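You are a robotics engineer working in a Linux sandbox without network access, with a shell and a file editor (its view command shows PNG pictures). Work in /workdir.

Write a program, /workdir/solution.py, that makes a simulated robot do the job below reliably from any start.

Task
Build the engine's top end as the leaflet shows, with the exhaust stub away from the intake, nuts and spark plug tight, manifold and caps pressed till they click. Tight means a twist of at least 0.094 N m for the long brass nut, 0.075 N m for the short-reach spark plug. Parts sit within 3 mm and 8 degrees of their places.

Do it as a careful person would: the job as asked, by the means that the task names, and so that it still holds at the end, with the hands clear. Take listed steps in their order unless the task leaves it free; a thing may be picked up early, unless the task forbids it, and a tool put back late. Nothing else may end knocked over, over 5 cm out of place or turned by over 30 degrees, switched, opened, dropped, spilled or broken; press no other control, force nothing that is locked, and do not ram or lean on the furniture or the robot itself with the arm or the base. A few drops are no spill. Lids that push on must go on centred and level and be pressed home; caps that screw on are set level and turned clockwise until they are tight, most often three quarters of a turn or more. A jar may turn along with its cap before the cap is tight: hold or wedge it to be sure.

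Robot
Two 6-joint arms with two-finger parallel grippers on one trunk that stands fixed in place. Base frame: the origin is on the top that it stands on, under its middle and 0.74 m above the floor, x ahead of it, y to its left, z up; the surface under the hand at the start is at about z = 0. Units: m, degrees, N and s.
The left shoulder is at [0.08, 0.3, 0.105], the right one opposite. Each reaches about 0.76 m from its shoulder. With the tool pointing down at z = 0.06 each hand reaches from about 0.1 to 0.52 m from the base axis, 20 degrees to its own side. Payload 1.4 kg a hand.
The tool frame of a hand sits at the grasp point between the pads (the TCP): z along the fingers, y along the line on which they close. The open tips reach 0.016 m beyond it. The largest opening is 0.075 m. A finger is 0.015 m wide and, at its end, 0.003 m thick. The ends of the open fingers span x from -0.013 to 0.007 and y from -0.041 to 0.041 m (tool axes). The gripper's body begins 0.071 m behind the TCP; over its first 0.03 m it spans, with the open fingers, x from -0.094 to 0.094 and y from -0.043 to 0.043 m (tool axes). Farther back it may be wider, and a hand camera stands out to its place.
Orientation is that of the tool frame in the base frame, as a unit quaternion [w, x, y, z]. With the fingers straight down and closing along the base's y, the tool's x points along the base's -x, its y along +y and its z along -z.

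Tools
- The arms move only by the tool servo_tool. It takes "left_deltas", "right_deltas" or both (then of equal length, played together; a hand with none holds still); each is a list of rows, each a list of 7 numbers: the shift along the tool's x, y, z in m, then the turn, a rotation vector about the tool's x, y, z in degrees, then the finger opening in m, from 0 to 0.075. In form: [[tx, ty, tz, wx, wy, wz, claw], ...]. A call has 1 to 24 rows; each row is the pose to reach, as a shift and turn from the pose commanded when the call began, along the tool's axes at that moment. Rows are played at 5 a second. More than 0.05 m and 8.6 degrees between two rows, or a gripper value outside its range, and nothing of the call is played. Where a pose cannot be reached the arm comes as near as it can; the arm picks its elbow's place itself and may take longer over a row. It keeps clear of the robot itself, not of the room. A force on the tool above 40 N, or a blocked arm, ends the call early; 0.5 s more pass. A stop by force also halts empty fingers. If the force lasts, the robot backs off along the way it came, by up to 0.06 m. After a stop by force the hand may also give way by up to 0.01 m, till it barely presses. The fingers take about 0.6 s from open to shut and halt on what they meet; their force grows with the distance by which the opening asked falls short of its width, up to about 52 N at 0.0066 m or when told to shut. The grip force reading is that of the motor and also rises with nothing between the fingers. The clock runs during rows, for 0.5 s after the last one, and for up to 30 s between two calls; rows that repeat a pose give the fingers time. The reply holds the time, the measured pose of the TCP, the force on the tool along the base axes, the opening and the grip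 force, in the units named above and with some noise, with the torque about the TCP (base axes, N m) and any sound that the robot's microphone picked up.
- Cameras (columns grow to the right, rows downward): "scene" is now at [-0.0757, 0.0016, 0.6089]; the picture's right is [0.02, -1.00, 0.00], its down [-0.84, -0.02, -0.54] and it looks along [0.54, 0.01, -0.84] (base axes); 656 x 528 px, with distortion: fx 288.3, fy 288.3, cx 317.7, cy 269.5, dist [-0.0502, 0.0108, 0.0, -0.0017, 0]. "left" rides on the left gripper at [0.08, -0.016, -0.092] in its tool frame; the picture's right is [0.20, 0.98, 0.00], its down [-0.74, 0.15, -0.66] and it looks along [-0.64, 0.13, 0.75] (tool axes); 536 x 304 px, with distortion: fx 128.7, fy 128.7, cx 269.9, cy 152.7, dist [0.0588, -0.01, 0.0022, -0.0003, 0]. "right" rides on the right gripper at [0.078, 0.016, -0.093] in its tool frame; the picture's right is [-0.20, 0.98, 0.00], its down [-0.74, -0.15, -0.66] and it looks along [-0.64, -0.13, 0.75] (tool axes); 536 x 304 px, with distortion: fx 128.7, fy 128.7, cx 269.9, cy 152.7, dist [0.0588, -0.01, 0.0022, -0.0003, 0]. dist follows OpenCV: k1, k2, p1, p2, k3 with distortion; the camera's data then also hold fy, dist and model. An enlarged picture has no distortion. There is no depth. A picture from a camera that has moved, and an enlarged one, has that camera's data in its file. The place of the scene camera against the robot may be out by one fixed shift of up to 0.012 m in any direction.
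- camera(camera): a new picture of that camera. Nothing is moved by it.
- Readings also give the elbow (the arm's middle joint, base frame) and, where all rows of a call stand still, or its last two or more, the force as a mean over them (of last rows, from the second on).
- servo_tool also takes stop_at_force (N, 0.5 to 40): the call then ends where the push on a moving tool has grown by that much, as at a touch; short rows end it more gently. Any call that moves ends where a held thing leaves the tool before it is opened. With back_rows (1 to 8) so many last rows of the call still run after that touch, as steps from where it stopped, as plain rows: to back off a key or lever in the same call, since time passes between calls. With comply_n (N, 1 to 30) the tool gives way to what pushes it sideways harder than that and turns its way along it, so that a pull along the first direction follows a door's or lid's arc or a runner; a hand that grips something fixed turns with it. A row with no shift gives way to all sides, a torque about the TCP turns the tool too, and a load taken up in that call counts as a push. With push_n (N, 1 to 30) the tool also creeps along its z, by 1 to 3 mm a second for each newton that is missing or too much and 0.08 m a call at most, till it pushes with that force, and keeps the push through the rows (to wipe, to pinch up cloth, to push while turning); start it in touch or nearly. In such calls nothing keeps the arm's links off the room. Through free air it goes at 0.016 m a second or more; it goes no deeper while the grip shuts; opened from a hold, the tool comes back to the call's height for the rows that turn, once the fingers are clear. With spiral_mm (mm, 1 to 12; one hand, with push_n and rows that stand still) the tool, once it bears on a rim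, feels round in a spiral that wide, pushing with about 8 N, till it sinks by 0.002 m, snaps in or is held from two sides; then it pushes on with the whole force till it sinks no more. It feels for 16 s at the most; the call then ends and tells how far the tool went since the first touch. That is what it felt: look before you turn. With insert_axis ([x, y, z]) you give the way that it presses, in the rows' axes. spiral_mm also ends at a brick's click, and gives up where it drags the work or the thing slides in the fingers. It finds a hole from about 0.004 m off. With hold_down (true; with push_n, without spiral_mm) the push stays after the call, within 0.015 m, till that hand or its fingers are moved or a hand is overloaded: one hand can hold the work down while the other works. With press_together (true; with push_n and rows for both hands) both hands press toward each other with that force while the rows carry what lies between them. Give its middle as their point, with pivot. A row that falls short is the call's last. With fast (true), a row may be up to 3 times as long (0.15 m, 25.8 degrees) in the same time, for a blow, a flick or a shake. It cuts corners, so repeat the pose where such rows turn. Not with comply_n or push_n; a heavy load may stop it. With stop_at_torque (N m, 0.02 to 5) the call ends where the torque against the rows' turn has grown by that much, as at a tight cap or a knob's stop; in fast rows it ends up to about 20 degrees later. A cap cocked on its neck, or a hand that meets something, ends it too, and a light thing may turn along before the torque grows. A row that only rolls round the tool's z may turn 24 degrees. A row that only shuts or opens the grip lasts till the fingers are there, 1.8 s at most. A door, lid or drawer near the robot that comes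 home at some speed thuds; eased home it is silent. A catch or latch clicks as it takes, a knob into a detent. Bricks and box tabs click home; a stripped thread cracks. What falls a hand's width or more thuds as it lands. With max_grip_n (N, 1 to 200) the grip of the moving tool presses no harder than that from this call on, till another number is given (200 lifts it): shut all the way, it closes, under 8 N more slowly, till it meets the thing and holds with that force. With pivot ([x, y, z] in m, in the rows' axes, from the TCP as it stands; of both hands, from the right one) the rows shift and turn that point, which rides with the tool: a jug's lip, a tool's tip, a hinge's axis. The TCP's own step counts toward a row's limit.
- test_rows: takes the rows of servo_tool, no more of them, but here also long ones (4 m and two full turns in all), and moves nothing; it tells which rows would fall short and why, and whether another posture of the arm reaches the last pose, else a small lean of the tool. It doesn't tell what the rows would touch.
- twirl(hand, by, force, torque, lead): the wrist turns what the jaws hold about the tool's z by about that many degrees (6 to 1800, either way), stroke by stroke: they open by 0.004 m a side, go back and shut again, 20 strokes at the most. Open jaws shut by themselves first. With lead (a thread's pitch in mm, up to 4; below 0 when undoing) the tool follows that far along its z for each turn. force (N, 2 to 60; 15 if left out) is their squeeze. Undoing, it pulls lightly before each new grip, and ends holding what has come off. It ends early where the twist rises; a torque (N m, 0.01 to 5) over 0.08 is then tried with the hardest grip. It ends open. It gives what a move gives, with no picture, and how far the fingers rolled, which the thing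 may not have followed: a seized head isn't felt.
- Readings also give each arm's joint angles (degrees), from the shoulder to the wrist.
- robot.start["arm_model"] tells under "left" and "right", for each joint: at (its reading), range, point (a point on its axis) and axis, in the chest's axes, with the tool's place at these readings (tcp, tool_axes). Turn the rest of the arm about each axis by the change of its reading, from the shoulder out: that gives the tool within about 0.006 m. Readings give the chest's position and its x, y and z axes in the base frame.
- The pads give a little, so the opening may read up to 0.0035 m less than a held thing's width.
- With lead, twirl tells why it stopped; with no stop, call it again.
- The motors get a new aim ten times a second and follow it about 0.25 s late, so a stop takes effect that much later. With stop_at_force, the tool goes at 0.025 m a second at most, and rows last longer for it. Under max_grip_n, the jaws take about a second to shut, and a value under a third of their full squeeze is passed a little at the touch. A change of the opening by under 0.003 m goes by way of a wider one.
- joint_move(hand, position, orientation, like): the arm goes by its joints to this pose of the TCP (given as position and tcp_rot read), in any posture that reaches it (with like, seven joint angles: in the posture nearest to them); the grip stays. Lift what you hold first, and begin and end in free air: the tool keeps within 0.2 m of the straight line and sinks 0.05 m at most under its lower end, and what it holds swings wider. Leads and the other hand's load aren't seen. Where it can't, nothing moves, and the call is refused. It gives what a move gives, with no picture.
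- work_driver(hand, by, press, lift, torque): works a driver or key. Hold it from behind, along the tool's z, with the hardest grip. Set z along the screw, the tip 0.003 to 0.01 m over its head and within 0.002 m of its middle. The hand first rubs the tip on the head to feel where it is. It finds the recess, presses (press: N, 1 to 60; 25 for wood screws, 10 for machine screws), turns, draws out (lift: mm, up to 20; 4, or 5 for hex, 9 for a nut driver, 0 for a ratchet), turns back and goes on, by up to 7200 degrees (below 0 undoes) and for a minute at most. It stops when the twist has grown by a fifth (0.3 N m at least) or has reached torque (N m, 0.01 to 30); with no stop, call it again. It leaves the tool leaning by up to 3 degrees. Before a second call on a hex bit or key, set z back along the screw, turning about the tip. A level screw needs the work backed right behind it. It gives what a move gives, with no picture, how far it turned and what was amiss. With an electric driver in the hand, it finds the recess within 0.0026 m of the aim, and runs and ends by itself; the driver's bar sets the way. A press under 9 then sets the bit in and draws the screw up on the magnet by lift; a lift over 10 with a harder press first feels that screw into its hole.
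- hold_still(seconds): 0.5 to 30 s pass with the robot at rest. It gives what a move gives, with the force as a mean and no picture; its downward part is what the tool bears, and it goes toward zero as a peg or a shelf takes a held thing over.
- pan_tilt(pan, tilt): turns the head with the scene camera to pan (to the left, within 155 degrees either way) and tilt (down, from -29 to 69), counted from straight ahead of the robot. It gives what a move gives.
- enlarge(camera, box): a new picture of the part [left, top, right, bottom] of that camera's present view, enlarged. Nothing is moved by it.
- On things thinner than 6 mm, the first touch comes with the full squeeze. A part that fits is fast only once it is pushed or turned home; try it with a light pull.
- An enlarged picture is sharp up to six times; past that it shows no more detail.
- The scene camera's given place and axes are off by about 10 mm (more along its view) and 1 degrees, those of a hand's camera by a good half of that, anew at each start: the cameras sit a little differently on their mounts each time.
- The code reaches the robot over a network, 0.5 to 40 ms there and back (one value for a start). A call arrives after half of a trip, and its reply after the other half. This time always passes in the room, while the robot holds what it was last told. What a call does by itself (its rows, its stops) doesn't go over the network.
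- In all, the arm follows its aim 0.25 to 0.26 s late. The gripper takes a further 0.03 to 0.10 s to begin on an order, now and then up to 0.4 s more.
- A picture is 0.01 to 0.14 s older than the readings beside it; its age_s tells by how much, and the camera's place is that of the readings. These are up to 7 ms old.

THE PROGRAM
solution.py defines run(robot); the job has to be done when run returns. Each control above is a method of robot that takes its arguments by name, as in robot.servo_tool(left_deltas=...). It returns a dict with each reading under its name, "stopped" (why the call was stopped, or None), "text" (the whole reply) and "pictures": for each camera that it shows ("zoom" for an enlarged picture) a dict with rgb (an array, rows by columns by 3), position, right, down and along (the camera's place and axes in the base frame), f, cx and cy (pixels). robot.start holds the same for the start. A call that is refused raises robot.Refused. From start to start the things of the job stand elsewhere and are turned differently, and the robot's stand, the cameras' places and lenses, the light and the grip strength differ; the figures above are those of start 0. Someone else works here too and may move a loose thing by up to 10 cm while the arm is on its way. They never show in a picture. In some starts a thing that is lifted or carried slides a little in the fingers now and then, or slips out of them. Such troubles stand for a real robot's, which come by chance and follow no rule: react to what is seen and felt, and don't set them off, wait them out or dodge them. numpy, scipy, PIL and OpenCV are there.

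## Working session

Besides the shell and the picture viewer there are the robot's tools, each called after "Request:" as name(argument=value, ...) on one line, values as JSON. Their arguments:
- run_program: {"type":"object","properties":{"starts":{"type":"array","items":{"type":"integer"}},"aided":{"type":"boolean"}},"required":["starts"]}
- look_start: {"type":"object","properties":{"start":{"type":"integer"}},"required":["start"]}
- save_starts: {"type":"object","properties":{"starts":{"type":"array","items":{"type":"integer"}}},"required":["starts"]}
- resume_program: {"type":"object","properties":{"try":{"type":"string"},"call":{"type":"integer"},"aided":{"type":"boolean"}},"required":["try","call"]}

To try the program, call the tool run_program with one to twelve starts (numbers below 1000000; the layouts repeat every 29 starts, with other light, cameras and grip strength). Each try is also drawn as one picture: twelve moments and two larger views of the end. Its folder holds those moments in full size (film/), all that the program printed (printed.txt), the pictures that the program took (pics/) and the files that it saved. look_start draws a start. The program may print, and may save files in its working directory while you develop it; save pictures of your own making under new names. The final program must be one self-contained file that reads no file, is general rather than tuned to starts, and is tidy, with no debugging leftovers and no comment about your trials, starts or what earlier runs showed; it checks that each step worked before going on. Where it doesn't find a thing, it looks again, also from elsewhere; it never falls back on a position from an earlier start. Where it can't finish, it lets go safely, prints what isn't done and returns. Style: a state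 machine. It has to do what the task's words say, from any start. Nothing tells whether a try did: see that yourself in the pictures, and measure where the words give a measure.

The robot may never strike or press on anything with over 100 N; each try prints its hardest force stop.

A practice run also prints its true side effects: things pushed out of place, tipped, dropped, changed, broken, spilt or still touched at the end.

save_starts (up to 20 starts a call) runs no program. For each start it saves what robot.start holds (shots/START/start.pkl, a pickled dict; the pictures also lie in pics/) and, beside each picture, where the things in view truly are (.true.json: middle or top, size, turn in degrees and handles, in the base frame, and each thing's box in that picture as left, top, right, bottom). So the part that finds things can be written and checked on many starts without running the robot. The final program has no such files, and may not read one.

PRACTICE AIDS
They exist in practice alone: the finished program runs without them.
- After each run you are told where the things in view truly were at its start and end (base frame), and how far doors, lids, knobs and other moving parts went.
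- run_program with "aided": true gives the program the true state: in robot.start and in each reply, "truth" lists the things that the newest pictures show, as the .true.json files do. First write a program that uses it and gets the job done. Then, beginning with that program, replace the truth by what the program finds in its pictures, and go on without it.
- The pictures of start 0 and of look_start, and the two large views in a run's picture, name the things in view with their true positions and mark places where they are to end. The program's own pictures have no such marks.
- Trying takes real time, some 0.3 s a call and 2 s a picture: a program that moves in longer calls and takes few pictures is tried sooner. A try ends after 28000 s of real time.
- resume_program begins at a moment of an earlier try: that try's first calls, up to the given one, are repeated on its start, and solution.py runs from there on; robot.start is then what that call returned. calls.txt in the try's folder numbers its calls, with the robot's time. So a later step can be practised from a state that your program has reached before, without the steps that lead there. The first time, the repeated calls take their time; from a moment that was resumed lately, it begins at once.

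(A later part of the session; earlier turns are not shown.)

```bash
cd /workdir && cat src/k_builder.py
```

```text
# ---------------------------------------------------------------- the state machine

class State(enum.Enum):
    WAKE = "wake"
    SURVEY = "survey"
    SEARCH = "search"
    PEER = "peer"
    CHOOSE = "choose"
    APPROACH = "approach"
    TAKE = "take"
    SET_DOWN = "set_down"
    OFFER = "offer"
    ALIGN = "align"
    ENTER = "enter"
    SLIDE = "slide"
    SCREW = "screw"
    TIGHTEN = "tighten"
    PRESS = "press"
    RELEASE = "release"
    CHECK = "check"
    REGRIP = "regrip"
    RECOVER = "recover"
    FINISH = "finish"
    DONE = "done"


class Builder:
    """Each state is the method of that name. It does one thing and returns the state to go on with."""

    PATIENCE = 14

    def __init__(self, robot):
        self.world = World()
        self.rig = Rig(robot, self.world)
        self.todo = list(STEPS)
        self.arm = self.part = self.grasp = self.stage = self.fitter = None
        self.calibrated = self.guided = self.fast = False
        self.failed, self.setbacks, self.offers = [], [], 0

    @property
    def step(self):
        return self.todo[0]

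    def work(self, state):
        while state is not State.DONE:
            snapshot(self, state)  #D
            try:
                state = getattr(self, state.value)()
            except Setback as setback:
                note("SETBACK", setback)  #D
                self.setbacks.append(str(setback))
                state = State.RECOVER
            if len(self.setbacks) >= self.PATIENCE and state is not State.DONE:
                state = State.FINISH

    # -- finding

    def wake(self):
        rig = self.rig
        for arm in rig.arms:
            arm.play(arm.rows([READY], 45))
            find_mount(arm)
            arm.play(arm.rows([PARKED], 45))
        rig.call("pan_tilt", pan=0, tilt=64)
        rig.lenses["scene"] = View(rig.call("camera", camera="scene")["pictures"]["scene"])
        find_bench(rig)
        find_leaflet(rig)
        return State.SURVEY

    def survey(self):
        world, rig = self.world, self.rig
        rig.park()
        views = scene_tiles(rig)
        for view in views:
            anchor(world, view, rig.head_pose)
        for view in views:
            view.T = rig.head_pose()
        for kind in KINDS:
            discover(world, views, kind, open_ground(world))
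        world.unseen = table_spots(world)
        for view in views:
            world.unseen = world.unseen[~in_sight(view, world.unseen, world.bodies())]
        world.unseen = np.array([*world.unseen, *world.doubts])
        if not self.calibrated:
            for arm in rig.arms:
                find_arm(arm)
            self.calibrated = True
        return State.SEARCH

    def search(self):
        if self.world.complete and not self.world.doubts or not len(self.world.unseen):
            return State.CHOOSE
        views, self.world.unseen = look_out(self.rig, self.world.unseen)
        note("looked", len(views), len(self.world.unseen))  #D
        for kind in KINDS:
            discover(self.world, views, kind, open_ground(self.world))
        return State.SEARCH

    def peer(self):
        """Looks from close by at a part that seems to be beyond gripping."""
        world = self.world
        part = max(world.loose(self.step.kind), key=lambda each: each.eye[2])
        world.parts.remove(part)
        if part.eye[2] < 400:
            world.mirages.append(part)
        discover(world, look_out(self.rig, part.middle[None])[0], part.kind, open_ground(world))
        return State.SEARCH

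    # -- fetching

    def plan(self, parts, arms):
        plans = [(Planner(self.world, arms, self.step, part, self.failed).plan(part.T), part) for part in parts]
        (cost, grasp, stage), part = min(plans, key=lambda each: each[0].cost)
        if grasp:
            self.arm, self.part, self.grasp, self.stage = grasp.arm, part, grasp, stage
            note("plan", cost, self.arm.hand, grasp.lean, grasp.why, grasp.grounded, part.middle, stage and tilt_of(stage.T))  #D
        return grasp is not None

    def choose(self):
        if not self.todo:
            return State.FINISH
        parts = self.world.loose(self.step.kind)
        if not parts:
            self.setbacks += ["the part is nowhere to be seen"] * (self.PATIENCE // 2)
            self.world.unseen, self.world.mirages = table_spots(self.world), []
            return State.SEARCH
        if not self.plan(parts, self.rig.arms):
            self.setbacks.append("there is no way to grip the part")
            return State.PEER
        return State.APPROACH

    def approach(self):
        arm, part = self.arm, self.part
        arm.other.make_way(part.middle)
        arm.travel(arm.told(self.grasp.over(HOVER)), claw=self.grasp.opening)
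        if not refind(arm, part):
            self.world.mirages.append(part)
            raise Setback("the part isn't where it was seen")
        if not self.plan([part], [arm]):
            return State.CHOOSE
        return State.TAKE

    def take(self):
        arm, grasp, part = self.arm, self.grasp, self.part
        if norm(gap(arm.tool, grasp.over(HOVER))) > 25:
            self.failed.append((arm, arm.tool))
            self.offers += 1
            if self.offers % 4:
                return State.APPROACH
            arm.travel(arm.told(grasp.over(HOVER)))
        self.failed.append((arm, grasp.tool))
        arm.claw, self.offers = grasp.opening, 0
        arm.settle(grasp.over(4), 1.0, 3.0, 3)
        if grasp.grounded:
            arm.move(shift(z=1) @ grasp.tool, 8)
            arm.play([arm.bearing(grasp.tool, 5 if part.kind.height < 4 else 2)])
        else:
            arm.settle(grasp.tool, 1.2, 1.5, 2, 10)
        if gap(grasp.tool, arm.tool)[2] > 4:
            raise Setback("a finger landed on something")
        arm.jaws(0, max_grip_n=part.kind.squeeze)
        nominal = inv(grasp_pose(grasp.hold, grasp.azimuth, grasp.lean))
        note("closed", arm.opening, gap(grasp.tool, arm.tool))  #D
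        if not self.gripping:
            raise Setback("the fingers missed the part")
        self.world.parts.remove(part)
        arm.held, arm.grip = part, nudged(nominal, gap(nominal, inv(arm.tool) @ grasp.T) * (1, 0, 1, 0, 1, 0))
        if arm.move(shift(z=16) @ grasp.tool, 8)[2] > 12.5:
            arm.move(grasp.tool)
            self.let_go(grasp.opening)
            raise Setback("what the fingers hold doesn't come up")
        arm.move(grasp.over(HOVER), 12)
        return State.SET_DOWN if self.stage else State.OFFER

    @property
    def gripping(self):
        width = self.grasp.hold.width
        return width - 4.5 < self.arm.opening < width * (1.18 if self.part.kind.period == 60 else 1.02) + 0.5

    def set_down(self):
        """Puts the part on the table, to be taken again in a better way."""
        arm, part = self.arm, self.part
        stage = self.stage or Planner(self.world, [arm], self.step, part, []).rest(self.grasp)
        tool = shift(z=part.kind.underside(stage.T) - part.kind.underside(stage.tool @ arm.grip)) @ stage.tool
        arm.other.make_way(stage.T[:3, 3])
        arm.travel(arm.told(stage.over(HOVER)))
        anchor(self.world, arm.look(stage.T[:3, 3], 220), arm.camera_pose)
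        arm.move(shift(z=-3) @ tool, 5)
        part.T, part.eye = arm.tool @ arm.grip, arm.camera_pose()[:3, 3]
        self.let_go(stage.opening)
        arm.move(stage.over(HOVER), 10)
        return State.CHOOSE

    def let_go(self, opening):
        arm = self.arm
        arm.held = self.stage = None
        self.world.parts.append(self.part)
        arm.play([arm.aim] * 3, [arm.opening + 3.5, opening, opening], max_grip_n=200)

    # -- fitting

    def place(self):
        placing = Placing(self.arm, self.step, self.arm.grip, self.grasp.width, self.world.solids())
        note("placing", placing.cost, yaw_of(placing.seat), placing.release, placing.swing)  #D
        self.fitter = Fitter(self.arm, self.step, placing)
        return placing.cost < math.inf

    def offer(self):
        arm = self.arm
        self.offers += 1
        if self.offers > 8 or not self.place():
            self.setbacks.append("the part can't be fitted as it is held")
            return State.SET_DOWN
        if norm(gap(arm.tool, self.fitter.hover)) > 12:
            arm.travel(arm.told(self.fitter.hover))
            anchor(self.world, arm.look(self.step.seat[:3, 3] * (1, 1, 0.7), 220), arm.camera_pose)
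        if not self.gripping:
            raise Setback("the part has slipped")
        inspect(arm)
        return State.ALIGN if self.place() and norm(gap(arm.tool, self.fitter.hover)) < 20 else State.OFFER

    def align(self):
        self.arm.settle(self.fitter.tool(self.step.entry + 3), 0.7, 1.5, 3)
        self.rig.heard.clear()
        self.fast = False
        return State.PRESS if self.step.clicks else State.ENTER

    def onward(self, state):
        """That state if the part is on its guide; else the part is lifted to be offered again."""
        if self.guided:
            return state
        self.arm.move(self.fitter.hover, 10)
        return State.OFFER

    def enter(self):
        fitter, thread = self.fitter, self.step.thread
        self.guided = fitter.enter(min(2.5 + 0.5 * self.offers, 4.5))
        self.guided = self.guided and (not thread or fitter.engage())
        return self.onward(State.SCREW if thread else State.SLIDE)

    def slide(self):
        release = self.fitter.placing.release
        height = self.fitter.lower(release - (0.5 if release else 4), release + 1.5)
        self.guided = self.fast = height < min(self.step.entry - 6, self.step.slide[2] + 20)
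        return self.onward(State.RELEASE)

    def screw(self):
        self.fitter.run_down(min(self.fitter.offset[2] + 1.5, self.step.thread.depth))
        return State.TIGHTEN

    def tighten(self):
        self.fast = any(self.fitter.tighten() for _ in range(6))
        return State.RELEASE

    def press(self):
        self.guided = self.fitter.lower(1, 7.5) < 11
        self.guided = self.fast = self.guided and self.fitter.press()
        return self.onward(State.RELEASE)

    def release(self):
        arm, fitter = self.arm, self.fitter
        self.part.T = arm.tool @ arm.grip
        note("released", fitter.offset)  #D
        self.let_go(fitter.placing.opening)
        arm.move(fitter.hover, 15)
        return State.CHECK

    def check(self):
        world, arm, part, step, seat = self.world, self.arm, self.part, self.step, self.fitter.seat
        part.T = seat
        views = self.rig.onlookers(arm, part.middle + (0, 0, step.entry / 2), part.kind.radius + step.entry / 2)
        views.append(arm.look(part.middle, zoom_for(part.kind)))
        anchor(world, views[-1], arm.camera_pose)
        score, height = height_on_guide(world, views, part, seat, step.entry)
        if score < TRACE:
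            world.parts.remove(part)
            self.guided = False
            raise Setback("the part isn't on the engine")
        if height > step.slide[1] + 2.5 or not self.fast or step.clicks and not self.fitter.clicked:
            part.T = shift(z=height) @ seat
            self.setbacks.append("the part isn't home")
            return State.REGRIP
        note("FITTED", part.kind.name)  #D
        part.fitted, self.guided = True, False
        self.todo.pop(0)
        self.failed, self.setbacks, self.offers = [], [], 0
        return State.CHOOSE

    def regrip(self):
        """Takes hold of a part that is on its guide but not home."""
        arm, fitter, part = self.arm, self.fitter, self.part
        if norm(gap(arm.tool, fitter.hover)) > 12:
            arm.travel(arm.told(fitter.hover))
        height = part.T[2, 3] - fitter.seat[2, 3]
        arm.settle(fitter.tool(max(height, fitter.placing.release)), 1.5, 2.0, 2, 10)
        arm.jaws(0, max_grip_n=part.kind.squeeze)
        if not self.gripping:
            raise Setback("the fingers missed the part")
        self.world.parts.remove(part)
        arm.held = part
        if self.step.clicks:
            return State.PRESS
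        return State.ENTER if height > self.step.entry - 3.5 else State.SCREW if self.step.thread else State.SLIDE

    # -- when something has gone wrong

    def recover(self):
        arm = self.arm
        if self.world.leaflet is None:
            return State.WAKE
        if arm and arm.held and self.guided:
            return State.RELEASE
        if arm and arm.held and arm.opening < 3:
            arm.held = None
        if arm and room(arm, arm.q, self.world.solids(), arm.opening, arm.carried) < 8:
            if not arm.held:
                arm.jaws(min(75, max(arm.opening + 6, self.grasp.opening)), max_grip_n=200)
            higher = raised(arm, arm.q, 30)
            arm.play(arm.rows([arm.q if higher is None else higher], 10))
        if arm and arm.held:
            return State.SET_DOWN if self.stage or not self.gripping or self.offers > 2 else State.OFFER
        if self.guided:
            return State.CHECK
        return State.CHOOSE if self.world.complete and self.calibrated else State.SURVEY

    def finish(self):
        """Lets go, clears the hands and tells what isn't done."""
        endings = [self.recover] if self.setbacks else []
        endings += [lambda: self.arm and self.arm.held and (self.release if self.guided else self.set_down)()]
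        for ending in endings + [arm.park for arm in self.rig.arms if self.world.leaflet is not None]:
            try:
                ending()
            except Setback as setback:
                print("While stopping:", setback)
        if self.todo:
            print(f"Not done ({self.setbacks[-1]}):", ", ".join(step.kind.name for step in self.todo))
        return State.DONE


def run(robot):
    Builder(robot).work(State.WAKE)
```

```bash
cd /workdir && cat src/j_handling.py
```

```text
# ---------------------------------------------------------------- handling a part

def zoom_for(kind):
    return min(520.0, 12000 / kind.radius)


def refind(arm, part):
    """Looks at a loose part from close by and corrects its pose, or takes it out of the world if it isn't there."""
    world, kind, middle = arm.world, part.kind, part.middle
    view = arm.look(middle, min(380.0, 1.2 * zoom_for(kind)))
    anchor(world, view, arm.camera_pose)
    world.parts.remove(part)
    seen = [at_rest(world, view, kind, T, 8, 0.55) for T in [part.T] + supported(world.floors(), kind, part.T, part.eye)]
    for tilt in kind.rests:
        seen += sightings(world, [view], kind, [tilt],
                          lambda spots, margin: np.linalg.norm(spots - middle, axis=1) < 35 + margin, 4)
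    sight = unit(part.eye - middle)
    best = max(seen, key=lambda found: found.score - 0.012 * min(norm(np.cross(found.middle - middle, sight)), 8))
    note("refind", kind.name, best.score, best.middle - middle, "z", kind.underside(best.T), "tilt", tilt_of(best.T), "unrest", unrest(world.solids(), kind, best.T))  #D
    mark_part([view], kind, best.T)  #D
    if best.score > FAINT:
        if kind is CYLINDER and best.T[:3, 0] @ part.T[:3, 0] < 0:
            best.T = best.T @ turn(2, 180)
        best.T = facing_right([view], kind, best.T, world.bodies(), 10)
        part.T, part.score, part.eye = best.T, best.score, best.eye
        world.parts.append(part)
    return best.score > FAINT


def inspect(arm):
    """Measures how the held part sits in the fingers."""
    world, kind = arm.world, arm.held.kind
    middle = apply(arm.tool @ arm.grip, kind.middle)
    views = arm.rig.onlookers(arm, middle - (0, 0, 15), kind.radius + 20)
    views.append(arm.look(middle - (0, 0, 8), zoom_for(kind)))
    anchor(world, views[-1], arm.camera_pose)
    T = arm.tool @ arm.grip
    spread = spread_in(arm.tool, (2, 0.25, 2, 0.4, 4, 0.4))
    guesses = [about(T, kind.middle)(np.r_[0, 0, 0, tilt * arm.tool[:3, 1]]) for tilt in (0, -8, 8, -18, 18)]
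    guesses = [T, follow(views[-1], kind, guesses, spread, world.bodies(), 8, views[-1].T[:3, 2])[1]]
    guesses += [shift(*depth * unit(middle - views[-1].eye)) @ guesses[1] for depth in (-4, 4)]
    spins = range(0, kind.period, 15) if kind.facets < kind.period <= 180 else [0]
    spread = spread + spread_in(T, (0, 0, 0, 0, 0, 8 if len(spins) > 1 else 0))
    score, T = max((match(views, kind, guess, spread, world.bodies(), 7) for guess in guesses), key=lambda e: e[0])
    score, T = max((match(views, kind, T @ turn(2, spin), spread, world.bodies()) for spin in spins), key=lambda e: e[0])
    note("inspect", score, [match([view], kind, T, spread / 99, world.bodies())[0] for view in views], gap(arm.grip, inv(arm.tool) @ T))  #D
    mark_part(views, kind, T)  #D
    if score < TRACE:
        raise Setback("the part doesn't show in the fingers")
    arm.grip = inv(arm.tool) @ facing_right(views, kind, T, world.bodies(), 10)


def height_on_guide(world, views, part, seat, entry):
    """How well the pictures show the part over its seat, and how high."""
    kind, others, heights = part.kind, world.bodies(but=part), np.arange(0, entry + 3, 1.5)
    rough = np.zeros(len(heights))
    for (k, height), view in itertools.product(enumerate(heights), views):
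        T, small = shift(z=height) @ seat, view.halved(1 if kind.radius > 30 else 0)
        points, along = outline(kind.shape, T, view.eye, others + view.near, 120)
        if len(points):
            rough[k] += len(points) * peak(small.slide(*small.trace(inv(view.T) @ T, points, along), 2))[0]
    spread = (1, 1, 2, 3, 3, 2) if kind.height < 4 else (0.5, 0.5, 2, 1, 1, 10 if kind.period == 60 else 2)
    found = []
    for height, spin in itertools.product({0, *heights[np.argsort(rough)[-3:]]}, (0, 20, 40) if kind.period == 60 else [0]):
        score, T = match(views, kind, shift(z=height) @ seat @ turn(2, spin), spread, others, 6)
        score *= max(likeness(view, kind, T, others + view.near) for view in views)
        found.append((score - 0.04 * max(0.0, norm(gap(seat, T)[:2]) - 1.2), T))
    score, T = max(found, key=lambda each: each[0])
    note("check", kind.name, score, [match([view], kind, T, [0.1] * 6, others)[0] for view in views], gap(seat, T), "home", found[0][0])  #D
    mark_part(views, kind, T)  #D
    return score, T[2, 3] - seat[2, 3]


class Fitter:
    """Moves a held part along and about the upright line through its seat."""

    def __init__(self, arm, step, placing):
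        self.arm, self.step, self.placing, self.seat = arm, step, placing, placing.seat
        self.aside = np.zeros(2)

    def tool(self, height, aside=(0, 0), yaw=0.0):
        return shift(*(self.aside + aside), height) @ self.seat @ turn(2, yaw) @ inv(self.arm.grip)

    @property
    def hover(self):
        return self.tool(self.step.entry + Placing.ABOVE)

    @property
    def offset(self):
        """Where the part is against its seat."""
        return gap(self.seat, self.arm.tool @ self.arm.grip)

    def spiral(self, height, radius, rows=20):
        """Poses that feel round in a widening spiral."""
        shares = np.arange(1, rows + 1) / rows
        return [self.tool(height, radius * share ** 0.7 * np.array([math.cos(angle), math.sin(angle)]))
                for share, angle in zip(shares, 0.95 * np.arange(rows))]

    def enter(self, radius):
        """Lowers the part onto its guide, and feels round where it lands beside that."""
        arm, entry, thread = self.arm, self.step.entry, self.step.thread
        inside = entry - (0.55 * (entry - thread.depth) if thread else 4)
        arm.move(self.tool(entry - 5), 3)
        note("peck", self.offset, "sunk", entry - self.offset[2])  #D
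        if self.offset[2] > inside:
            arm.play([arm.told(T) for T in (*self.spiral(entry - 3.5, radius), self.tool(entry - 5), self.tool(entry - 7))])
            note("stir", self.offset, "sunk", entry - self.offset[2])  #D
        if self.offset[2] < inside and not self.astray:
            self.aside = self.offset[:2]
            return True
        return False

    @property
    def astray(self):
        return norm(self.offset[:2]) > (4 if self.step.kind.radius < 30 else 6)

    def lower(self, goal, enough):
        """Slides the part toward a height till it is low enough, and shakes it where it sticks. Gives its height."""
        arm, stuck = self.arm, 0
        while self.offset[2] > enough and stuck < 5:
            before = self.offset[2]
            if stuck:
                ring = circle(1.0 + stuck, 0, 6)[:, :2]
                arm.play([arm.told(self.tool(max(goal, before - 6), aside)) for aside in (*ring, *ring, (0, 0))])
            else:
                arm.move(self.tool(max(goal, before - 14)), 7)
            note("lower", stuck, self.offset)  #D
            if self.astray:
                return math.inf
            stuck = 0 if self.offset[2] < before - 3 else stuck + (2 if before < self.step.slide[2] else 1)
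        return self.offset[2]

    # -- parts that click

    @property
    def clicked(self):
        sounds = [sound for sound in self.arm.rig.heard if sound in ("snap", "click", "pop")]
        return bool(sounds) and sounds[-1] != "pop"

    def press(self):
        """Presses ever harder till the part clicks, and rubs it round on the way."""
        arm = self.arm
        for force, radius in ((6, 0), (10, 0), (14, 0), (4, 3), (12, 0), (15, 1.5), (20, 0)):
            if not self.clicked:
                poses = self.spiral(self.offset[2], radius, 14) if radius else [self.tool(self.offset[2] - 1)]
                arm.play(arm.rows([arm.bearing(T, force) for T in poses], 6, 3))
                note("press", force, radius, self.offset)  #D
        arm.play(arm.rows([arm.told(self.tool(self.offset[2]))], 10, 4))
        return self.clicked

    # -- parts that screw

    @property
    def stroke(self):
        """The yaws from and to which the hand turns, where possible a whole number of flats apart."""
        back, forth = self.placing.swing
        slack = (back + forth) % 60 if back + forth > 120 else 0
        return back - slack / 2, slack / 2 - forth

    def arc(self, height, start, end, step, push=0.0):
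        yaws = np.linspace(start, end, 1 + math.ceil(abs(end - start) / step + 1e-3))[1:]
        return [self.arm.bearing(self.tool(height, yaw=yaw), push) for yaw in yaws]

    def engage(self):
        """Turns the part onto its thread, and tries with a light pull whether it has taken."""
        arm, end = self.arm, self.stroke[1]
        arm.play(self.arc(self.offset[2], 0, end, 7.5, 3), max_grip_n=25)
        height = self.offset[2]
        arm.play([arm.told(self.tool(height + lift, yaw=end)) for lift in (3, 6, 6)])
        note("pull", height, self.offset, arm.opening)  #D
        taken = self.offset[2] < min(height + 3.5, self.step.thread.depth + 4.5)
        arm.play([arm.told(self.tool(self.offset[2] if taken else self.step.entry + 6, yaw=end))])
        return taken

    def swing_back(self, height, yaw, turning=(), **options):
        """After the rows that turn, opens the fingers and takes them back to the start of a stroke."""
        arm, start = self.arm, self.stroke[0]
        path = [*turning, turning[-1] if turning else arm.aim, *self.arc(height, yaw, start, 21)]
        arm.play(path, [0] * len(turning) + [self.placing.opening] * (len(path) - len(turning)), fast=True, **options)
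        left = gap(arm.tool, self.tool(height, yaw=start))[:3]
        arm.trim = np.clip(arm.trim + 0.5 * left, -8, 8)
        note("swung", height, left, arm.trim)  #D

    def run_down(self, height):
        """Spins the part down from a height, with a grip so light that it slips round it on the seat."""
        (start, end), pitch = self.stroke, self.step.thread.pitch
        self.swing_back(height, self.offset[5])
        while height > -0.1 * pitch:
            height -= pitch * (start - end) / 360
            turning = self.arc(height, start, end, 18)
            self.swing_back(height, end, [self.arm.aim, *turning, turning[-1]], max_grip_n=9)

    def tighten(self):
        """One stroke with the squeeze under which the part's corners force the fingers apart at twice the twist
        that is asked for. Gives whether they did."""
        arm, (start, end), flats = self.arm, self.stroke, self.step.kind.holds[0].width
        arm.jaws(0, max_grip_n=2.1 * self.step.thread.tight / (0.65 * flats / 1000))
        narrowest = arm.opening
        for yaw in np.arange(start, end + 11, -12):
            arm.play(self.arc(0, yaw, yaw - 12, 7))
            note("tighten", arm.opening, "lag", self.offset[5] - yaw + 12, "Mz", arm.rig.readings[arm.hand + "_ft_torque"][2], self.offset[:3])  #D
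            narrowest = min(narrowest, arm.opening)
            if arm.opening > narrowest + 0.06 * flats and narrowest > flats - 3:
                return True
        self.swing_back(0, end)
        return False
```

```bash
cd /workdir && cat src/g_robot.py && cat src/i_surveying.py
```

```text
# ---------------------------------------------------------------- the robot

PARKED = np.array([0.0, -45, 25, 35, 0, 0])
READY = np.array([0.0, -5, 0, 70, 0, 0])


class Setback(Exception):
    """A move or a check didn't come out as meant."""


class Rig:
    """The robot with its latest readings, its two arms and its scene camera."""

    def __init__(self, robot, world):
        self.robot, self.world, self.readings = robot, world, robot.start
        self.lenses = {name: View(picture) for name, picture in robot.start["pictures"].items()}
        self.heard = []
        self.arms = [Arm(self, hand) for hand in SIDE]

    def call(self, name, **arguments):
        try:
            reply = getattr(self.robot, name)(**arguments)
        except self.robot.Refused as refusal:
            raise Setback(f"{name} was refused: {refusal}") from refusal
        called(name, arguments, reply)  #D
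        if "time" in reply:
            self.readings = reply
        self.heard += re.findall("[a-z]+", str(reply.get("heard", "")))
        return reply

    def enlarge(self, camera, pixel, f):
        """A picture with about that focal length round a pixel of the camera's whole view."""
        lens = self.lenses[camera]
        size = np.array([lens.width, lens.height], float)
        half = size / 2 / min(max(f / lens.f, 1.0), 6.0)
        middle = np.clip(pixel, half, size - half)
        box = np.r_[middle - half, middle + half].tolist()
        view = View(self.call("enlarge", camera=camera, box=box)["pictures"]["zoom"])
        view.number = DEV.n  #D
        return view

    def park(self):
        for arm in self.arms:
            arm.park()

    def onlookers(self, arm, point, reach):
        """Pictures of what is within reach of a point of the engine from the scene camera and from the idle hand."""
        views = [self.scene(self.scene_pixel(point), 2200)]
        anchor(self.world, views[0], self.head_pose)
        arm.other.watch()
        views.append(arm.other.look(point, 38000 / reach))
        return views

    def stands(self):
        base = self.world.base
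        return [(POLE, base)] + [(PEDESTAL, base @ shift(*foot(hand)[:2])) for hand in SIDE]

    def head_pose(self):
        return self.world.base @ self.world.calibration.head(self.lenses["scene"].read)

    def scene(self, pixel, f):
        view = self.enlarge("scene", pixel, f)
        view.T = self.head_pose()
        view.near = self.stands() + [body for arm in self.arms for body in arm.bodies()]
        return view

    def scene_pixel(self, point):
        return self.lenses["scene"].pixels(apply(inv(self.head_pose()), point))


class Arm:
    """One arm: its readings, the pose that it was last told, its camera and the part in its fingers."""

    def __init__(self, rig, hand):
        self.rig, self.hand, self.world = rig, hand, rig.world
        self.q = self.aim = self.sent = joints(hand, self._read())
        self.adrift = self.watching = False
        self.claw, self.trim = self.opening, np.zeros(3)
        self.given_mount = self.mount = inv(self._read()) @ rig.lenses[hand].read
        self.held = self.grip = None

    def _read(self):
        w, *v = self.rig.readings[self.hand + "_tcp_rot"]
        R = rot(unit(np.array(v, float)) * 2 * math.degrees(math.atan2(norm(v), w)))
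        return pose(R, 1000 * np.array(self.rig.readings[self.hand + "_position"]))

    def _arrive(self, T, aims):
        q = joints(self.hand, T)
        self.world.calibration.moved(self.hand, aims + np.linspace(self.q - aims[0], q - aims[-1], len(aims)))
        self.q = q

    @property
    def other(self):
        return next(arm for arm in self.rig.arms if arm is not self)

    @property
    def opening(self):
        return 1000 * self.rig.readings[self.hand + "_grip_width"]

    @property
    def load(self):
        return self.held.kind.mass if self.held else 0.0

    @property
    def carried(self):
        return apply(self.grip, self.held.kind.skin) if self.held else None

    def frames(self, q):
        return self.world.calibration.frames(self.hand, q, self.load)

    def reading(self, T):
        return self.world.calibration.reading(self.hand, T, self.load)

    @property
    def tool(self):
        return self.frames(self.q)[-1]

    def camera_pose(self):
        return self.tool @ self.mount

    def bodies(self):
        frames = self.frames(self.q)
        return [(LIMB, frames[1]), (LIMB, frames[2] @ turn(1, 76)), (WRIST, frames[-1]),
                (LENS, frames[-1] @ self.mount), (fingers(self.opening), frames[-1]),
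                *([(self.held.kind.shape, frames[-1] @ self.grip)] if self.held else [])]

    def look(self, point, f):
        pixel = self.rig.lenses[self.hand].pixels(apply(inv(self.camera_pose()), point))
        view = self.rig.enlarge(self.hand, pixel, f)
        self._arrive(view.read @ inv(self.given_mount), [self.aim] * 2)
        view.T, view.wood = self.camera_pose(), self.rig.lenses[self.hand].wood
        own = [body for body in self.bodies() if body[0] not in (WRIST, LENS)]
        view.near = self.rig.stands() + self.other.bodies() + own
        return view

    # -- moving

    def deflection(self, q, weight):
        """How far a weight (kg) in the hand bends the soft joints."""
        frames = chain(self.hand, q)
        return np.degrees((burden(frames, weight) - burden(frames, 0)) / STIFFNESS)

    def play(self, path, claws=None, **options):
        """Sends joint readings as rows, and raises a setback where the robot stops short."""
        claws, self.watching = [self.claw] * len(path) if claws is None else claws, False
        for first in range(0, len(path), 24):
            start, aims, rows = inv(chain(self.hand, self.sent)[-1]), [self.aim, *path[first:first + 24]], []
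            for self.aim, self.claw in zip(aims[1:], claws[first:]):
                self.sent = np.clip(self.aim - self.deflection(self.aim, self.load), *np.add(LIMITS, [[-1.5], [1.5]]))
                D = start @ chain(self.hand, self.sent)[-1]
                rows.append(np.r_[D[:3, 3] / 1000, rotvec(D), min(max(self.claw / 1000, 0), 0.075)].tolist())
            try:
                reply = self.rig.call("servo_tool", **{self.hand + "_deltas": rows}, **options)
                self._arrive(self._read(), aims)
                if reply["stopped"] or "out of reach" in reply["text"] and f"row {len(rows)}" in reply["text"]:
                    raise Setback(reply["stopped"] or "a pose is out of reach")
            except Setback:
                self.steady()
                raise

    def steady(self):
        """Tells the robot to stay where it is, so that what it aims at is known again after a stop."""
        self.aim = self.sent = self.q
        T = chain(self.hand, self.q)[-1]
        half = math.radians(norm(rotvec(T))) / 2
        try:
            self.rig.call("joint_move", hand=self.hand, position=(T[:3, 3] / 1000).tolist(),
                          orientation=[math.cos(half), *(math.sin(half) * unit(rotvec(T))).tolist()])
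            self._arrive(self._read(), [self.aim] * 2)
            self.adrift = False
        except Setback as setback:
            note("not steadied", setback)  #D
            self.adrift = True

    def rows(self, corners, step, swing=8.0):
        """Readings that lead from the present aim through the corners in steps that one row can take."""
        path = []
        for a, b in zip([self.aim, *corners], corners):
            poses = [chain(self.hand, a + share * (b - a))[-1] for share in np.linspace(0, 1, 7)]
            moves = np.array([gap(A, B) for A, B in zip(poses, poses[1:])])
            size = max(np.linalg.norm(moves[:, :3], axis=1).max() / step, np.linalg.norm(moves[:, 3:], axis=1).max() / swing)
            count = int(6 * size) + 1
            path += [a + (b - a) * (k + 1) / count for k in range(count)]
        return path

    def travel(self, goal, claw=None):
        """Goes to joint readings by a way that is clear of everything."""
        if self.adrift:
            self.steady()
        path = self.rows(route(self, goal), 45.0)
        last = path[-2] if len(path) > 1 else self.aim
        self.claw, self.trim = self.claw if claw is None else claw, np.zeros(3)
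        self.play(path[:-1] + [0.4 * last + 0.6 * goal, 0.1 * last + 0.9 * goal, goal])
        if norm(gap(self.tool, self.frames(goal)[-1])[:3]) > 15:
            self.steady()
            raise Setback("the arm didn't get where it was sent")

    def told(self, T):
        """The readings to ask for so that the tool comes to a pose."""
        q = self.reading(shift(*self.trim) @ T)
        if leeway(q) < -1.5:
            raise Setback("a pose is out of reach")
        return q

    def bearing(self, T, force):
        """The readings to ask for so that the tool, held up at a pose, presses down with that force (N)."""
        q = self.told(T)
        return q + self.deflection(q, force / 9.81)

    def move(self, T, step=20.0, **options):
        """Goes straight to a pose, slowing toward the end. Gives what is left of the way."""
        start = shift(*-self.trim) @ self.frames(self.aim)[-1]
        way = gap(start, T)
        count = int(max(norm(way[:3]) / step, norm(way[3:]) / 5) + 1.4)
        shares = 1 - np.linspace(1, 0, count + 1)[1:] ** 1.5
        self.play([self.told(nudged(start, share * way)) for share in shares], **options)
        return gap(self.tool, T)[:3]

    def settle(self, T, sideways=0.6, upright=1.0, tries=5, step=20.0):
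        """Goes to a pose in free air and makes up for the joints' friction."""
        for _ in range(tries):
            left = self.move(T, step)
            if norm(left[:2]) < sideways and abs(left[2]) < upright:
                break
            self.trim = np.clip(self.trim + 0.7 * left, -8, 8)
        note("settled", _ + 1, left, "trim", self.trim)  #D
        return left

    def jaws(self, opening, **options):
        self.play([self.aim] * 2, [opening] * 2, **options)

    def park(self):
        if np.abs(self.aim - PARKED).max() > 3:
            self.travel(PARKED)

    def make_way(self, point):
        """Folds the arm away, unless it is watching the engine from well beside that point."""
        if not self.watching or SIDE[self.hand] * (self.tool[1, 3] - point[1]) < 190:
            self.park()

    def watch(self):
        """Holds the camera beside the engine."""
        if not self.watching:
            side = SIDE[self.hand]
            self.travel(self.told(shift(40, 240 * side - 20, 170) @ turn(2, -50 * side) @ turn(1, -45) @ DOWN), 20)
            anchor(self.world, self.look((0, -15, 90), 330), self.camera_pose)
            self.watching = True


# ---------------------------------------------------------------- getting one's bearings

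GROUND = np.array(list(itertools.product(range(-60, 660, 15), range(-525, 526, 15), [0.0])))


def find_mount(arm):
    """Finds where the hand's camera really sits from how it sees the fingers."""
    seen = []
    for opening in (70, 40, 10):
        arm.jaws(opening)
        view = arm.look(apply(arm.tool, (-5, 0, -25)), 300)
        seen.append((view, *outline(fingers(arm.opening), np.eye(4), arm.mount[:3, 3])))
    guesses = []
    for depth in range(-20, 21, 4):
        T = arm.given_mount @ shift(z=depth)
        score, moved = peak(sum(view.slide(*view.trace(inv(T), *edges), 45) for view, *edges in seen))
        guesses.append((score, T @ shift(*(-moved * (108 - depth) / view.f))))
    guess = max(guesses, key=lambda each: each[0])[1]
    fit = Fit([(*each, lambda x: inv(nudged(guess, x))) for each in seen], [8] * 3 + [0.3] * 3, 10)
    note("mount", arm.hand, fit.score, gap(arm.given_mount, nudged(guess, fit.x)))  #D
    if fit.score < FAINT:
        raise Setback("the fingers don't show in the hand's camera")
    arm.mount = nudged(guess, fit.x)


def find_bench(rig):
    """Places the bench roughly by the engine's blue plate, then finely by its edges and the robot's own feet."""
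    world, whole = rig.world, rig.lenses["scene"]
    spots = np.array([(x, y, 8.0) for x in range(100, 600, 4) for y in range(-350, 350, 4)])
    spots = spots[whole.shows(whole.project(spots))]
    u, v = whole.project(spots).round().astype(int).T
    blueness = whole.tones[v, u] @ (-1, 0, 1)
    blue = spots[blueness > 0.28 * np.median(blueness) + 0.72 * np.percentile(blueness, 99.5)]
    blue = blue[np.linalg.norm(blue - np.median(blue, 0), axis=1) < 150]
    if len(blue) < 100:
        raise Setback("the engine's plate isn't in view")
    world.calibration = calibration = Calibration(np.percentile(blue[:, 0], 2) + 60, np.percentile(blue[:, 1], 98) - 68)
    view = rig.scene(rig.scene_pixel((-100, -30, 0)), 430)
    if not locate(world, view, rig.head_pose):
        raise Setback("the engine isn't in view")
    base = world.base
    view.near = []
    locate(world, view, lambda: base @ calibration.head(whole.read), sum(FOOTING).moved(base))


def find_leaflet(rig):
    view = rig.scene(rig.scene_pixel((260, 0, 100)), 600)
    found = []
    for y, yaw in itertools.product((-80, 0, 80), range(-12, 13, 3)):
        T = shift(215, y) @ turn(2, yaw)
        edges, small = outline(LEAFLET, T, view.eye), view.halved()
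        moved = peak(small.slide(*small.trace(inv(view.T) @ T, *edges), 25))[1]
        middle = apply(T, edges[0]).mean(0)
        T = shift(*small.on_level(small.project(middle) + moved, middle[2]) - middle) @ T
        fit = Fit([(view, *edges, lambda x: inv(view.T) @ nudged(T, x))], (30, 30, 1, 0.1, 1, 5), 14)
        found.append((fit.score, nudged(T, fit.x)))
    score, T = max(found, key=lambda each: each[0])
    note("leaflet", score, gap(np.eye(4), T))  #D
    mark(view, apply(T, edges[0]))  #D
    if score < FAINT:
        raise Setback("the leaflet isn't in view")
    rig.world.leaflet = shift(*T[:2, 3]) @ turn(2, yaw_of(T))


def scene_tiles(rig):
    """Overlapping enlargements of all of the table that the arms reach."""
    lens, f = rig.lenses["scene"], 1050
    size = np.array([lens.width, lens.height]) * lens.f / f
    tiles = []
    far, near = (rig.scene_pixel(apply(rig.world.base, (x, 0, 0)))[1] for x in (700, -70))
    for v in np.linspace(far + size[1] / 2, near - size[1] / 2, 3):
        for u in np.linspace(-1, 1, 4) * (min(0.95 * lens.f, lens.width / 2) - size[0] / 2) + lens.centre[0]:
            tiles.append(rig.scene((u, v), f))
    return tiles


def facing(arm, point, back, height, lean, roll=0.0):
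    """The tool's pose on the arm's side of a point, leaning toward it."""
    x, y, _ = point - apply(arm.world.base, foot(arm.hand))
    return (shift(*point) @ turn(2, math.degrees(math.atan2(y, x))) @ shift(-back, 0, height)
            @ turn(1, -lean) @ turn(2, roll) @ DOWN)


def find_arm(arm):
    """Learns an arm's errors by looking at the engine from two sides."""
    for learn, posture in ((locate, (60, 245, 28, 0)), (anchor, (130, 165, 20, 50 * SIDE[arm.hand]))):
        arm.travel(arm.told(facing(arm, np.zeros(3), *posture)), claw=60)
        if not learn(arm.world, arm.look((0, -15, 80), 250), arm.camera_pose):
            raise Setback("the hand's camera doesn't show the engine")
    arm.park()


def open_ground(world):
    """A test for spots at which a loose part may be, with a margin."""
    solids, ground = world.furniture(), np.array([solid(apply(world.base, GROUND))])
    solids = solids[(solids[:, 7] > 30) & (np.hypot(*solids[:, :2].T) > 100)]
    return lambda spots, margin: (beside(solids, spots).min(0) > -margin) & (beside(ground, spots)[0] < 30 + margin)


def table_spots(world):
    """Spots all over the table, at the height of a small part."""
    spots = np.r_[apply(world.base, GROUND), np.array(HOLDERS)[:, :3]]
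    solids = world.solids()
    spots[:, 2] = floor_under(solids, spots, 4) + 4
    return spots[spots[:, 2] < 23]


def in_sight(view, spots, bodies, farthest=math.inf):
    """Which of the spots show well in a picture."""
    local, back = apply(inv(view.T), spots), view.eye - spots
    seen = (view.shows(view.pixels(local), 0.06 * view.height) & (unit(local)[:, 2] > 0.65)
            & (np.linalg.norm(back, axis=1) < farthest) & (unit(back)[:, 2] > 0.5))
    if seen.any():
        seen[seen] = ~hidden(spots[seen], view.eye, bodies + view.near)
    return seen


def vantages(rig, spots, farthest=340):
    """Arms and readings at which the hand's camera sees some of the spots, and which; those that see most come first."""
    world = rig.world
    solids, bodies, found = world.solids(), world.bodies() + rig.stands(), []
    for arm, swing, reach, roll in itertools.product(rig.arms, range(-125, 126, 25), (190, 320, 450), (0, -55, 55, -110, 110)):
        x, y, _ = apply(world.base, foot(arm.hand) + reach * turn(2, swing)[:3, 0])
        q = arm.reading(facing(arm, np.array([x, y, 0]), 0, 125, 8, roll))
        if leeway(q) > 2 and room(arm, q, solids, 20) > 16:
            lens, tool = copy.copy(rig.lenses[arm.hand]), arm.frames(q)[-1]
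            lens.T, lens.near = tool @ arm.mount, [(fingers(0), tool)]
            worth = 1.6 - np.linalg.norm(spots - lens.eye, axis=1) / farthest
            if worth @ in_sight(lens, spots, [], farthest) > 0.7 * max((each[0] for each in found), default=0):
                seen = in_sight(lens, spots, bodies, farthest)
                found.append((worth @ seen, arm, q, seen))
    return [each[1:] for each in sorted(found, key=lambda each: -each[0]) if each[0] > 0]


def look_out(rig, spots):
    """Takes a hand's camera to where it shows many of the spots. Gives its pictures and the spots that are left."""
    for arm, q, seen in vantages(rig, spots)[:4]:
        try:
            arm.other.park()
            arm.travel(q, claw=0)
        except Setback:
            continue
        wanted, views = spots[seen], []
        while len(wanted):
            ways = unit(wanted - arm.camera_pose()[:3, 3])
            middle = (ways @ ways.T > 0.93).sum(1).argmax()
            views.append(arm.look(wanted[middle], 300))
            anchor(rig.world, views[-1], arm.camera_pose)
            wanted = wanted[~in_sight(views[-1], wanted, []) & (ways @ ways[middle] < 0.99)]
        return views, spots[~seen]
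    return [], spots[:0]
```

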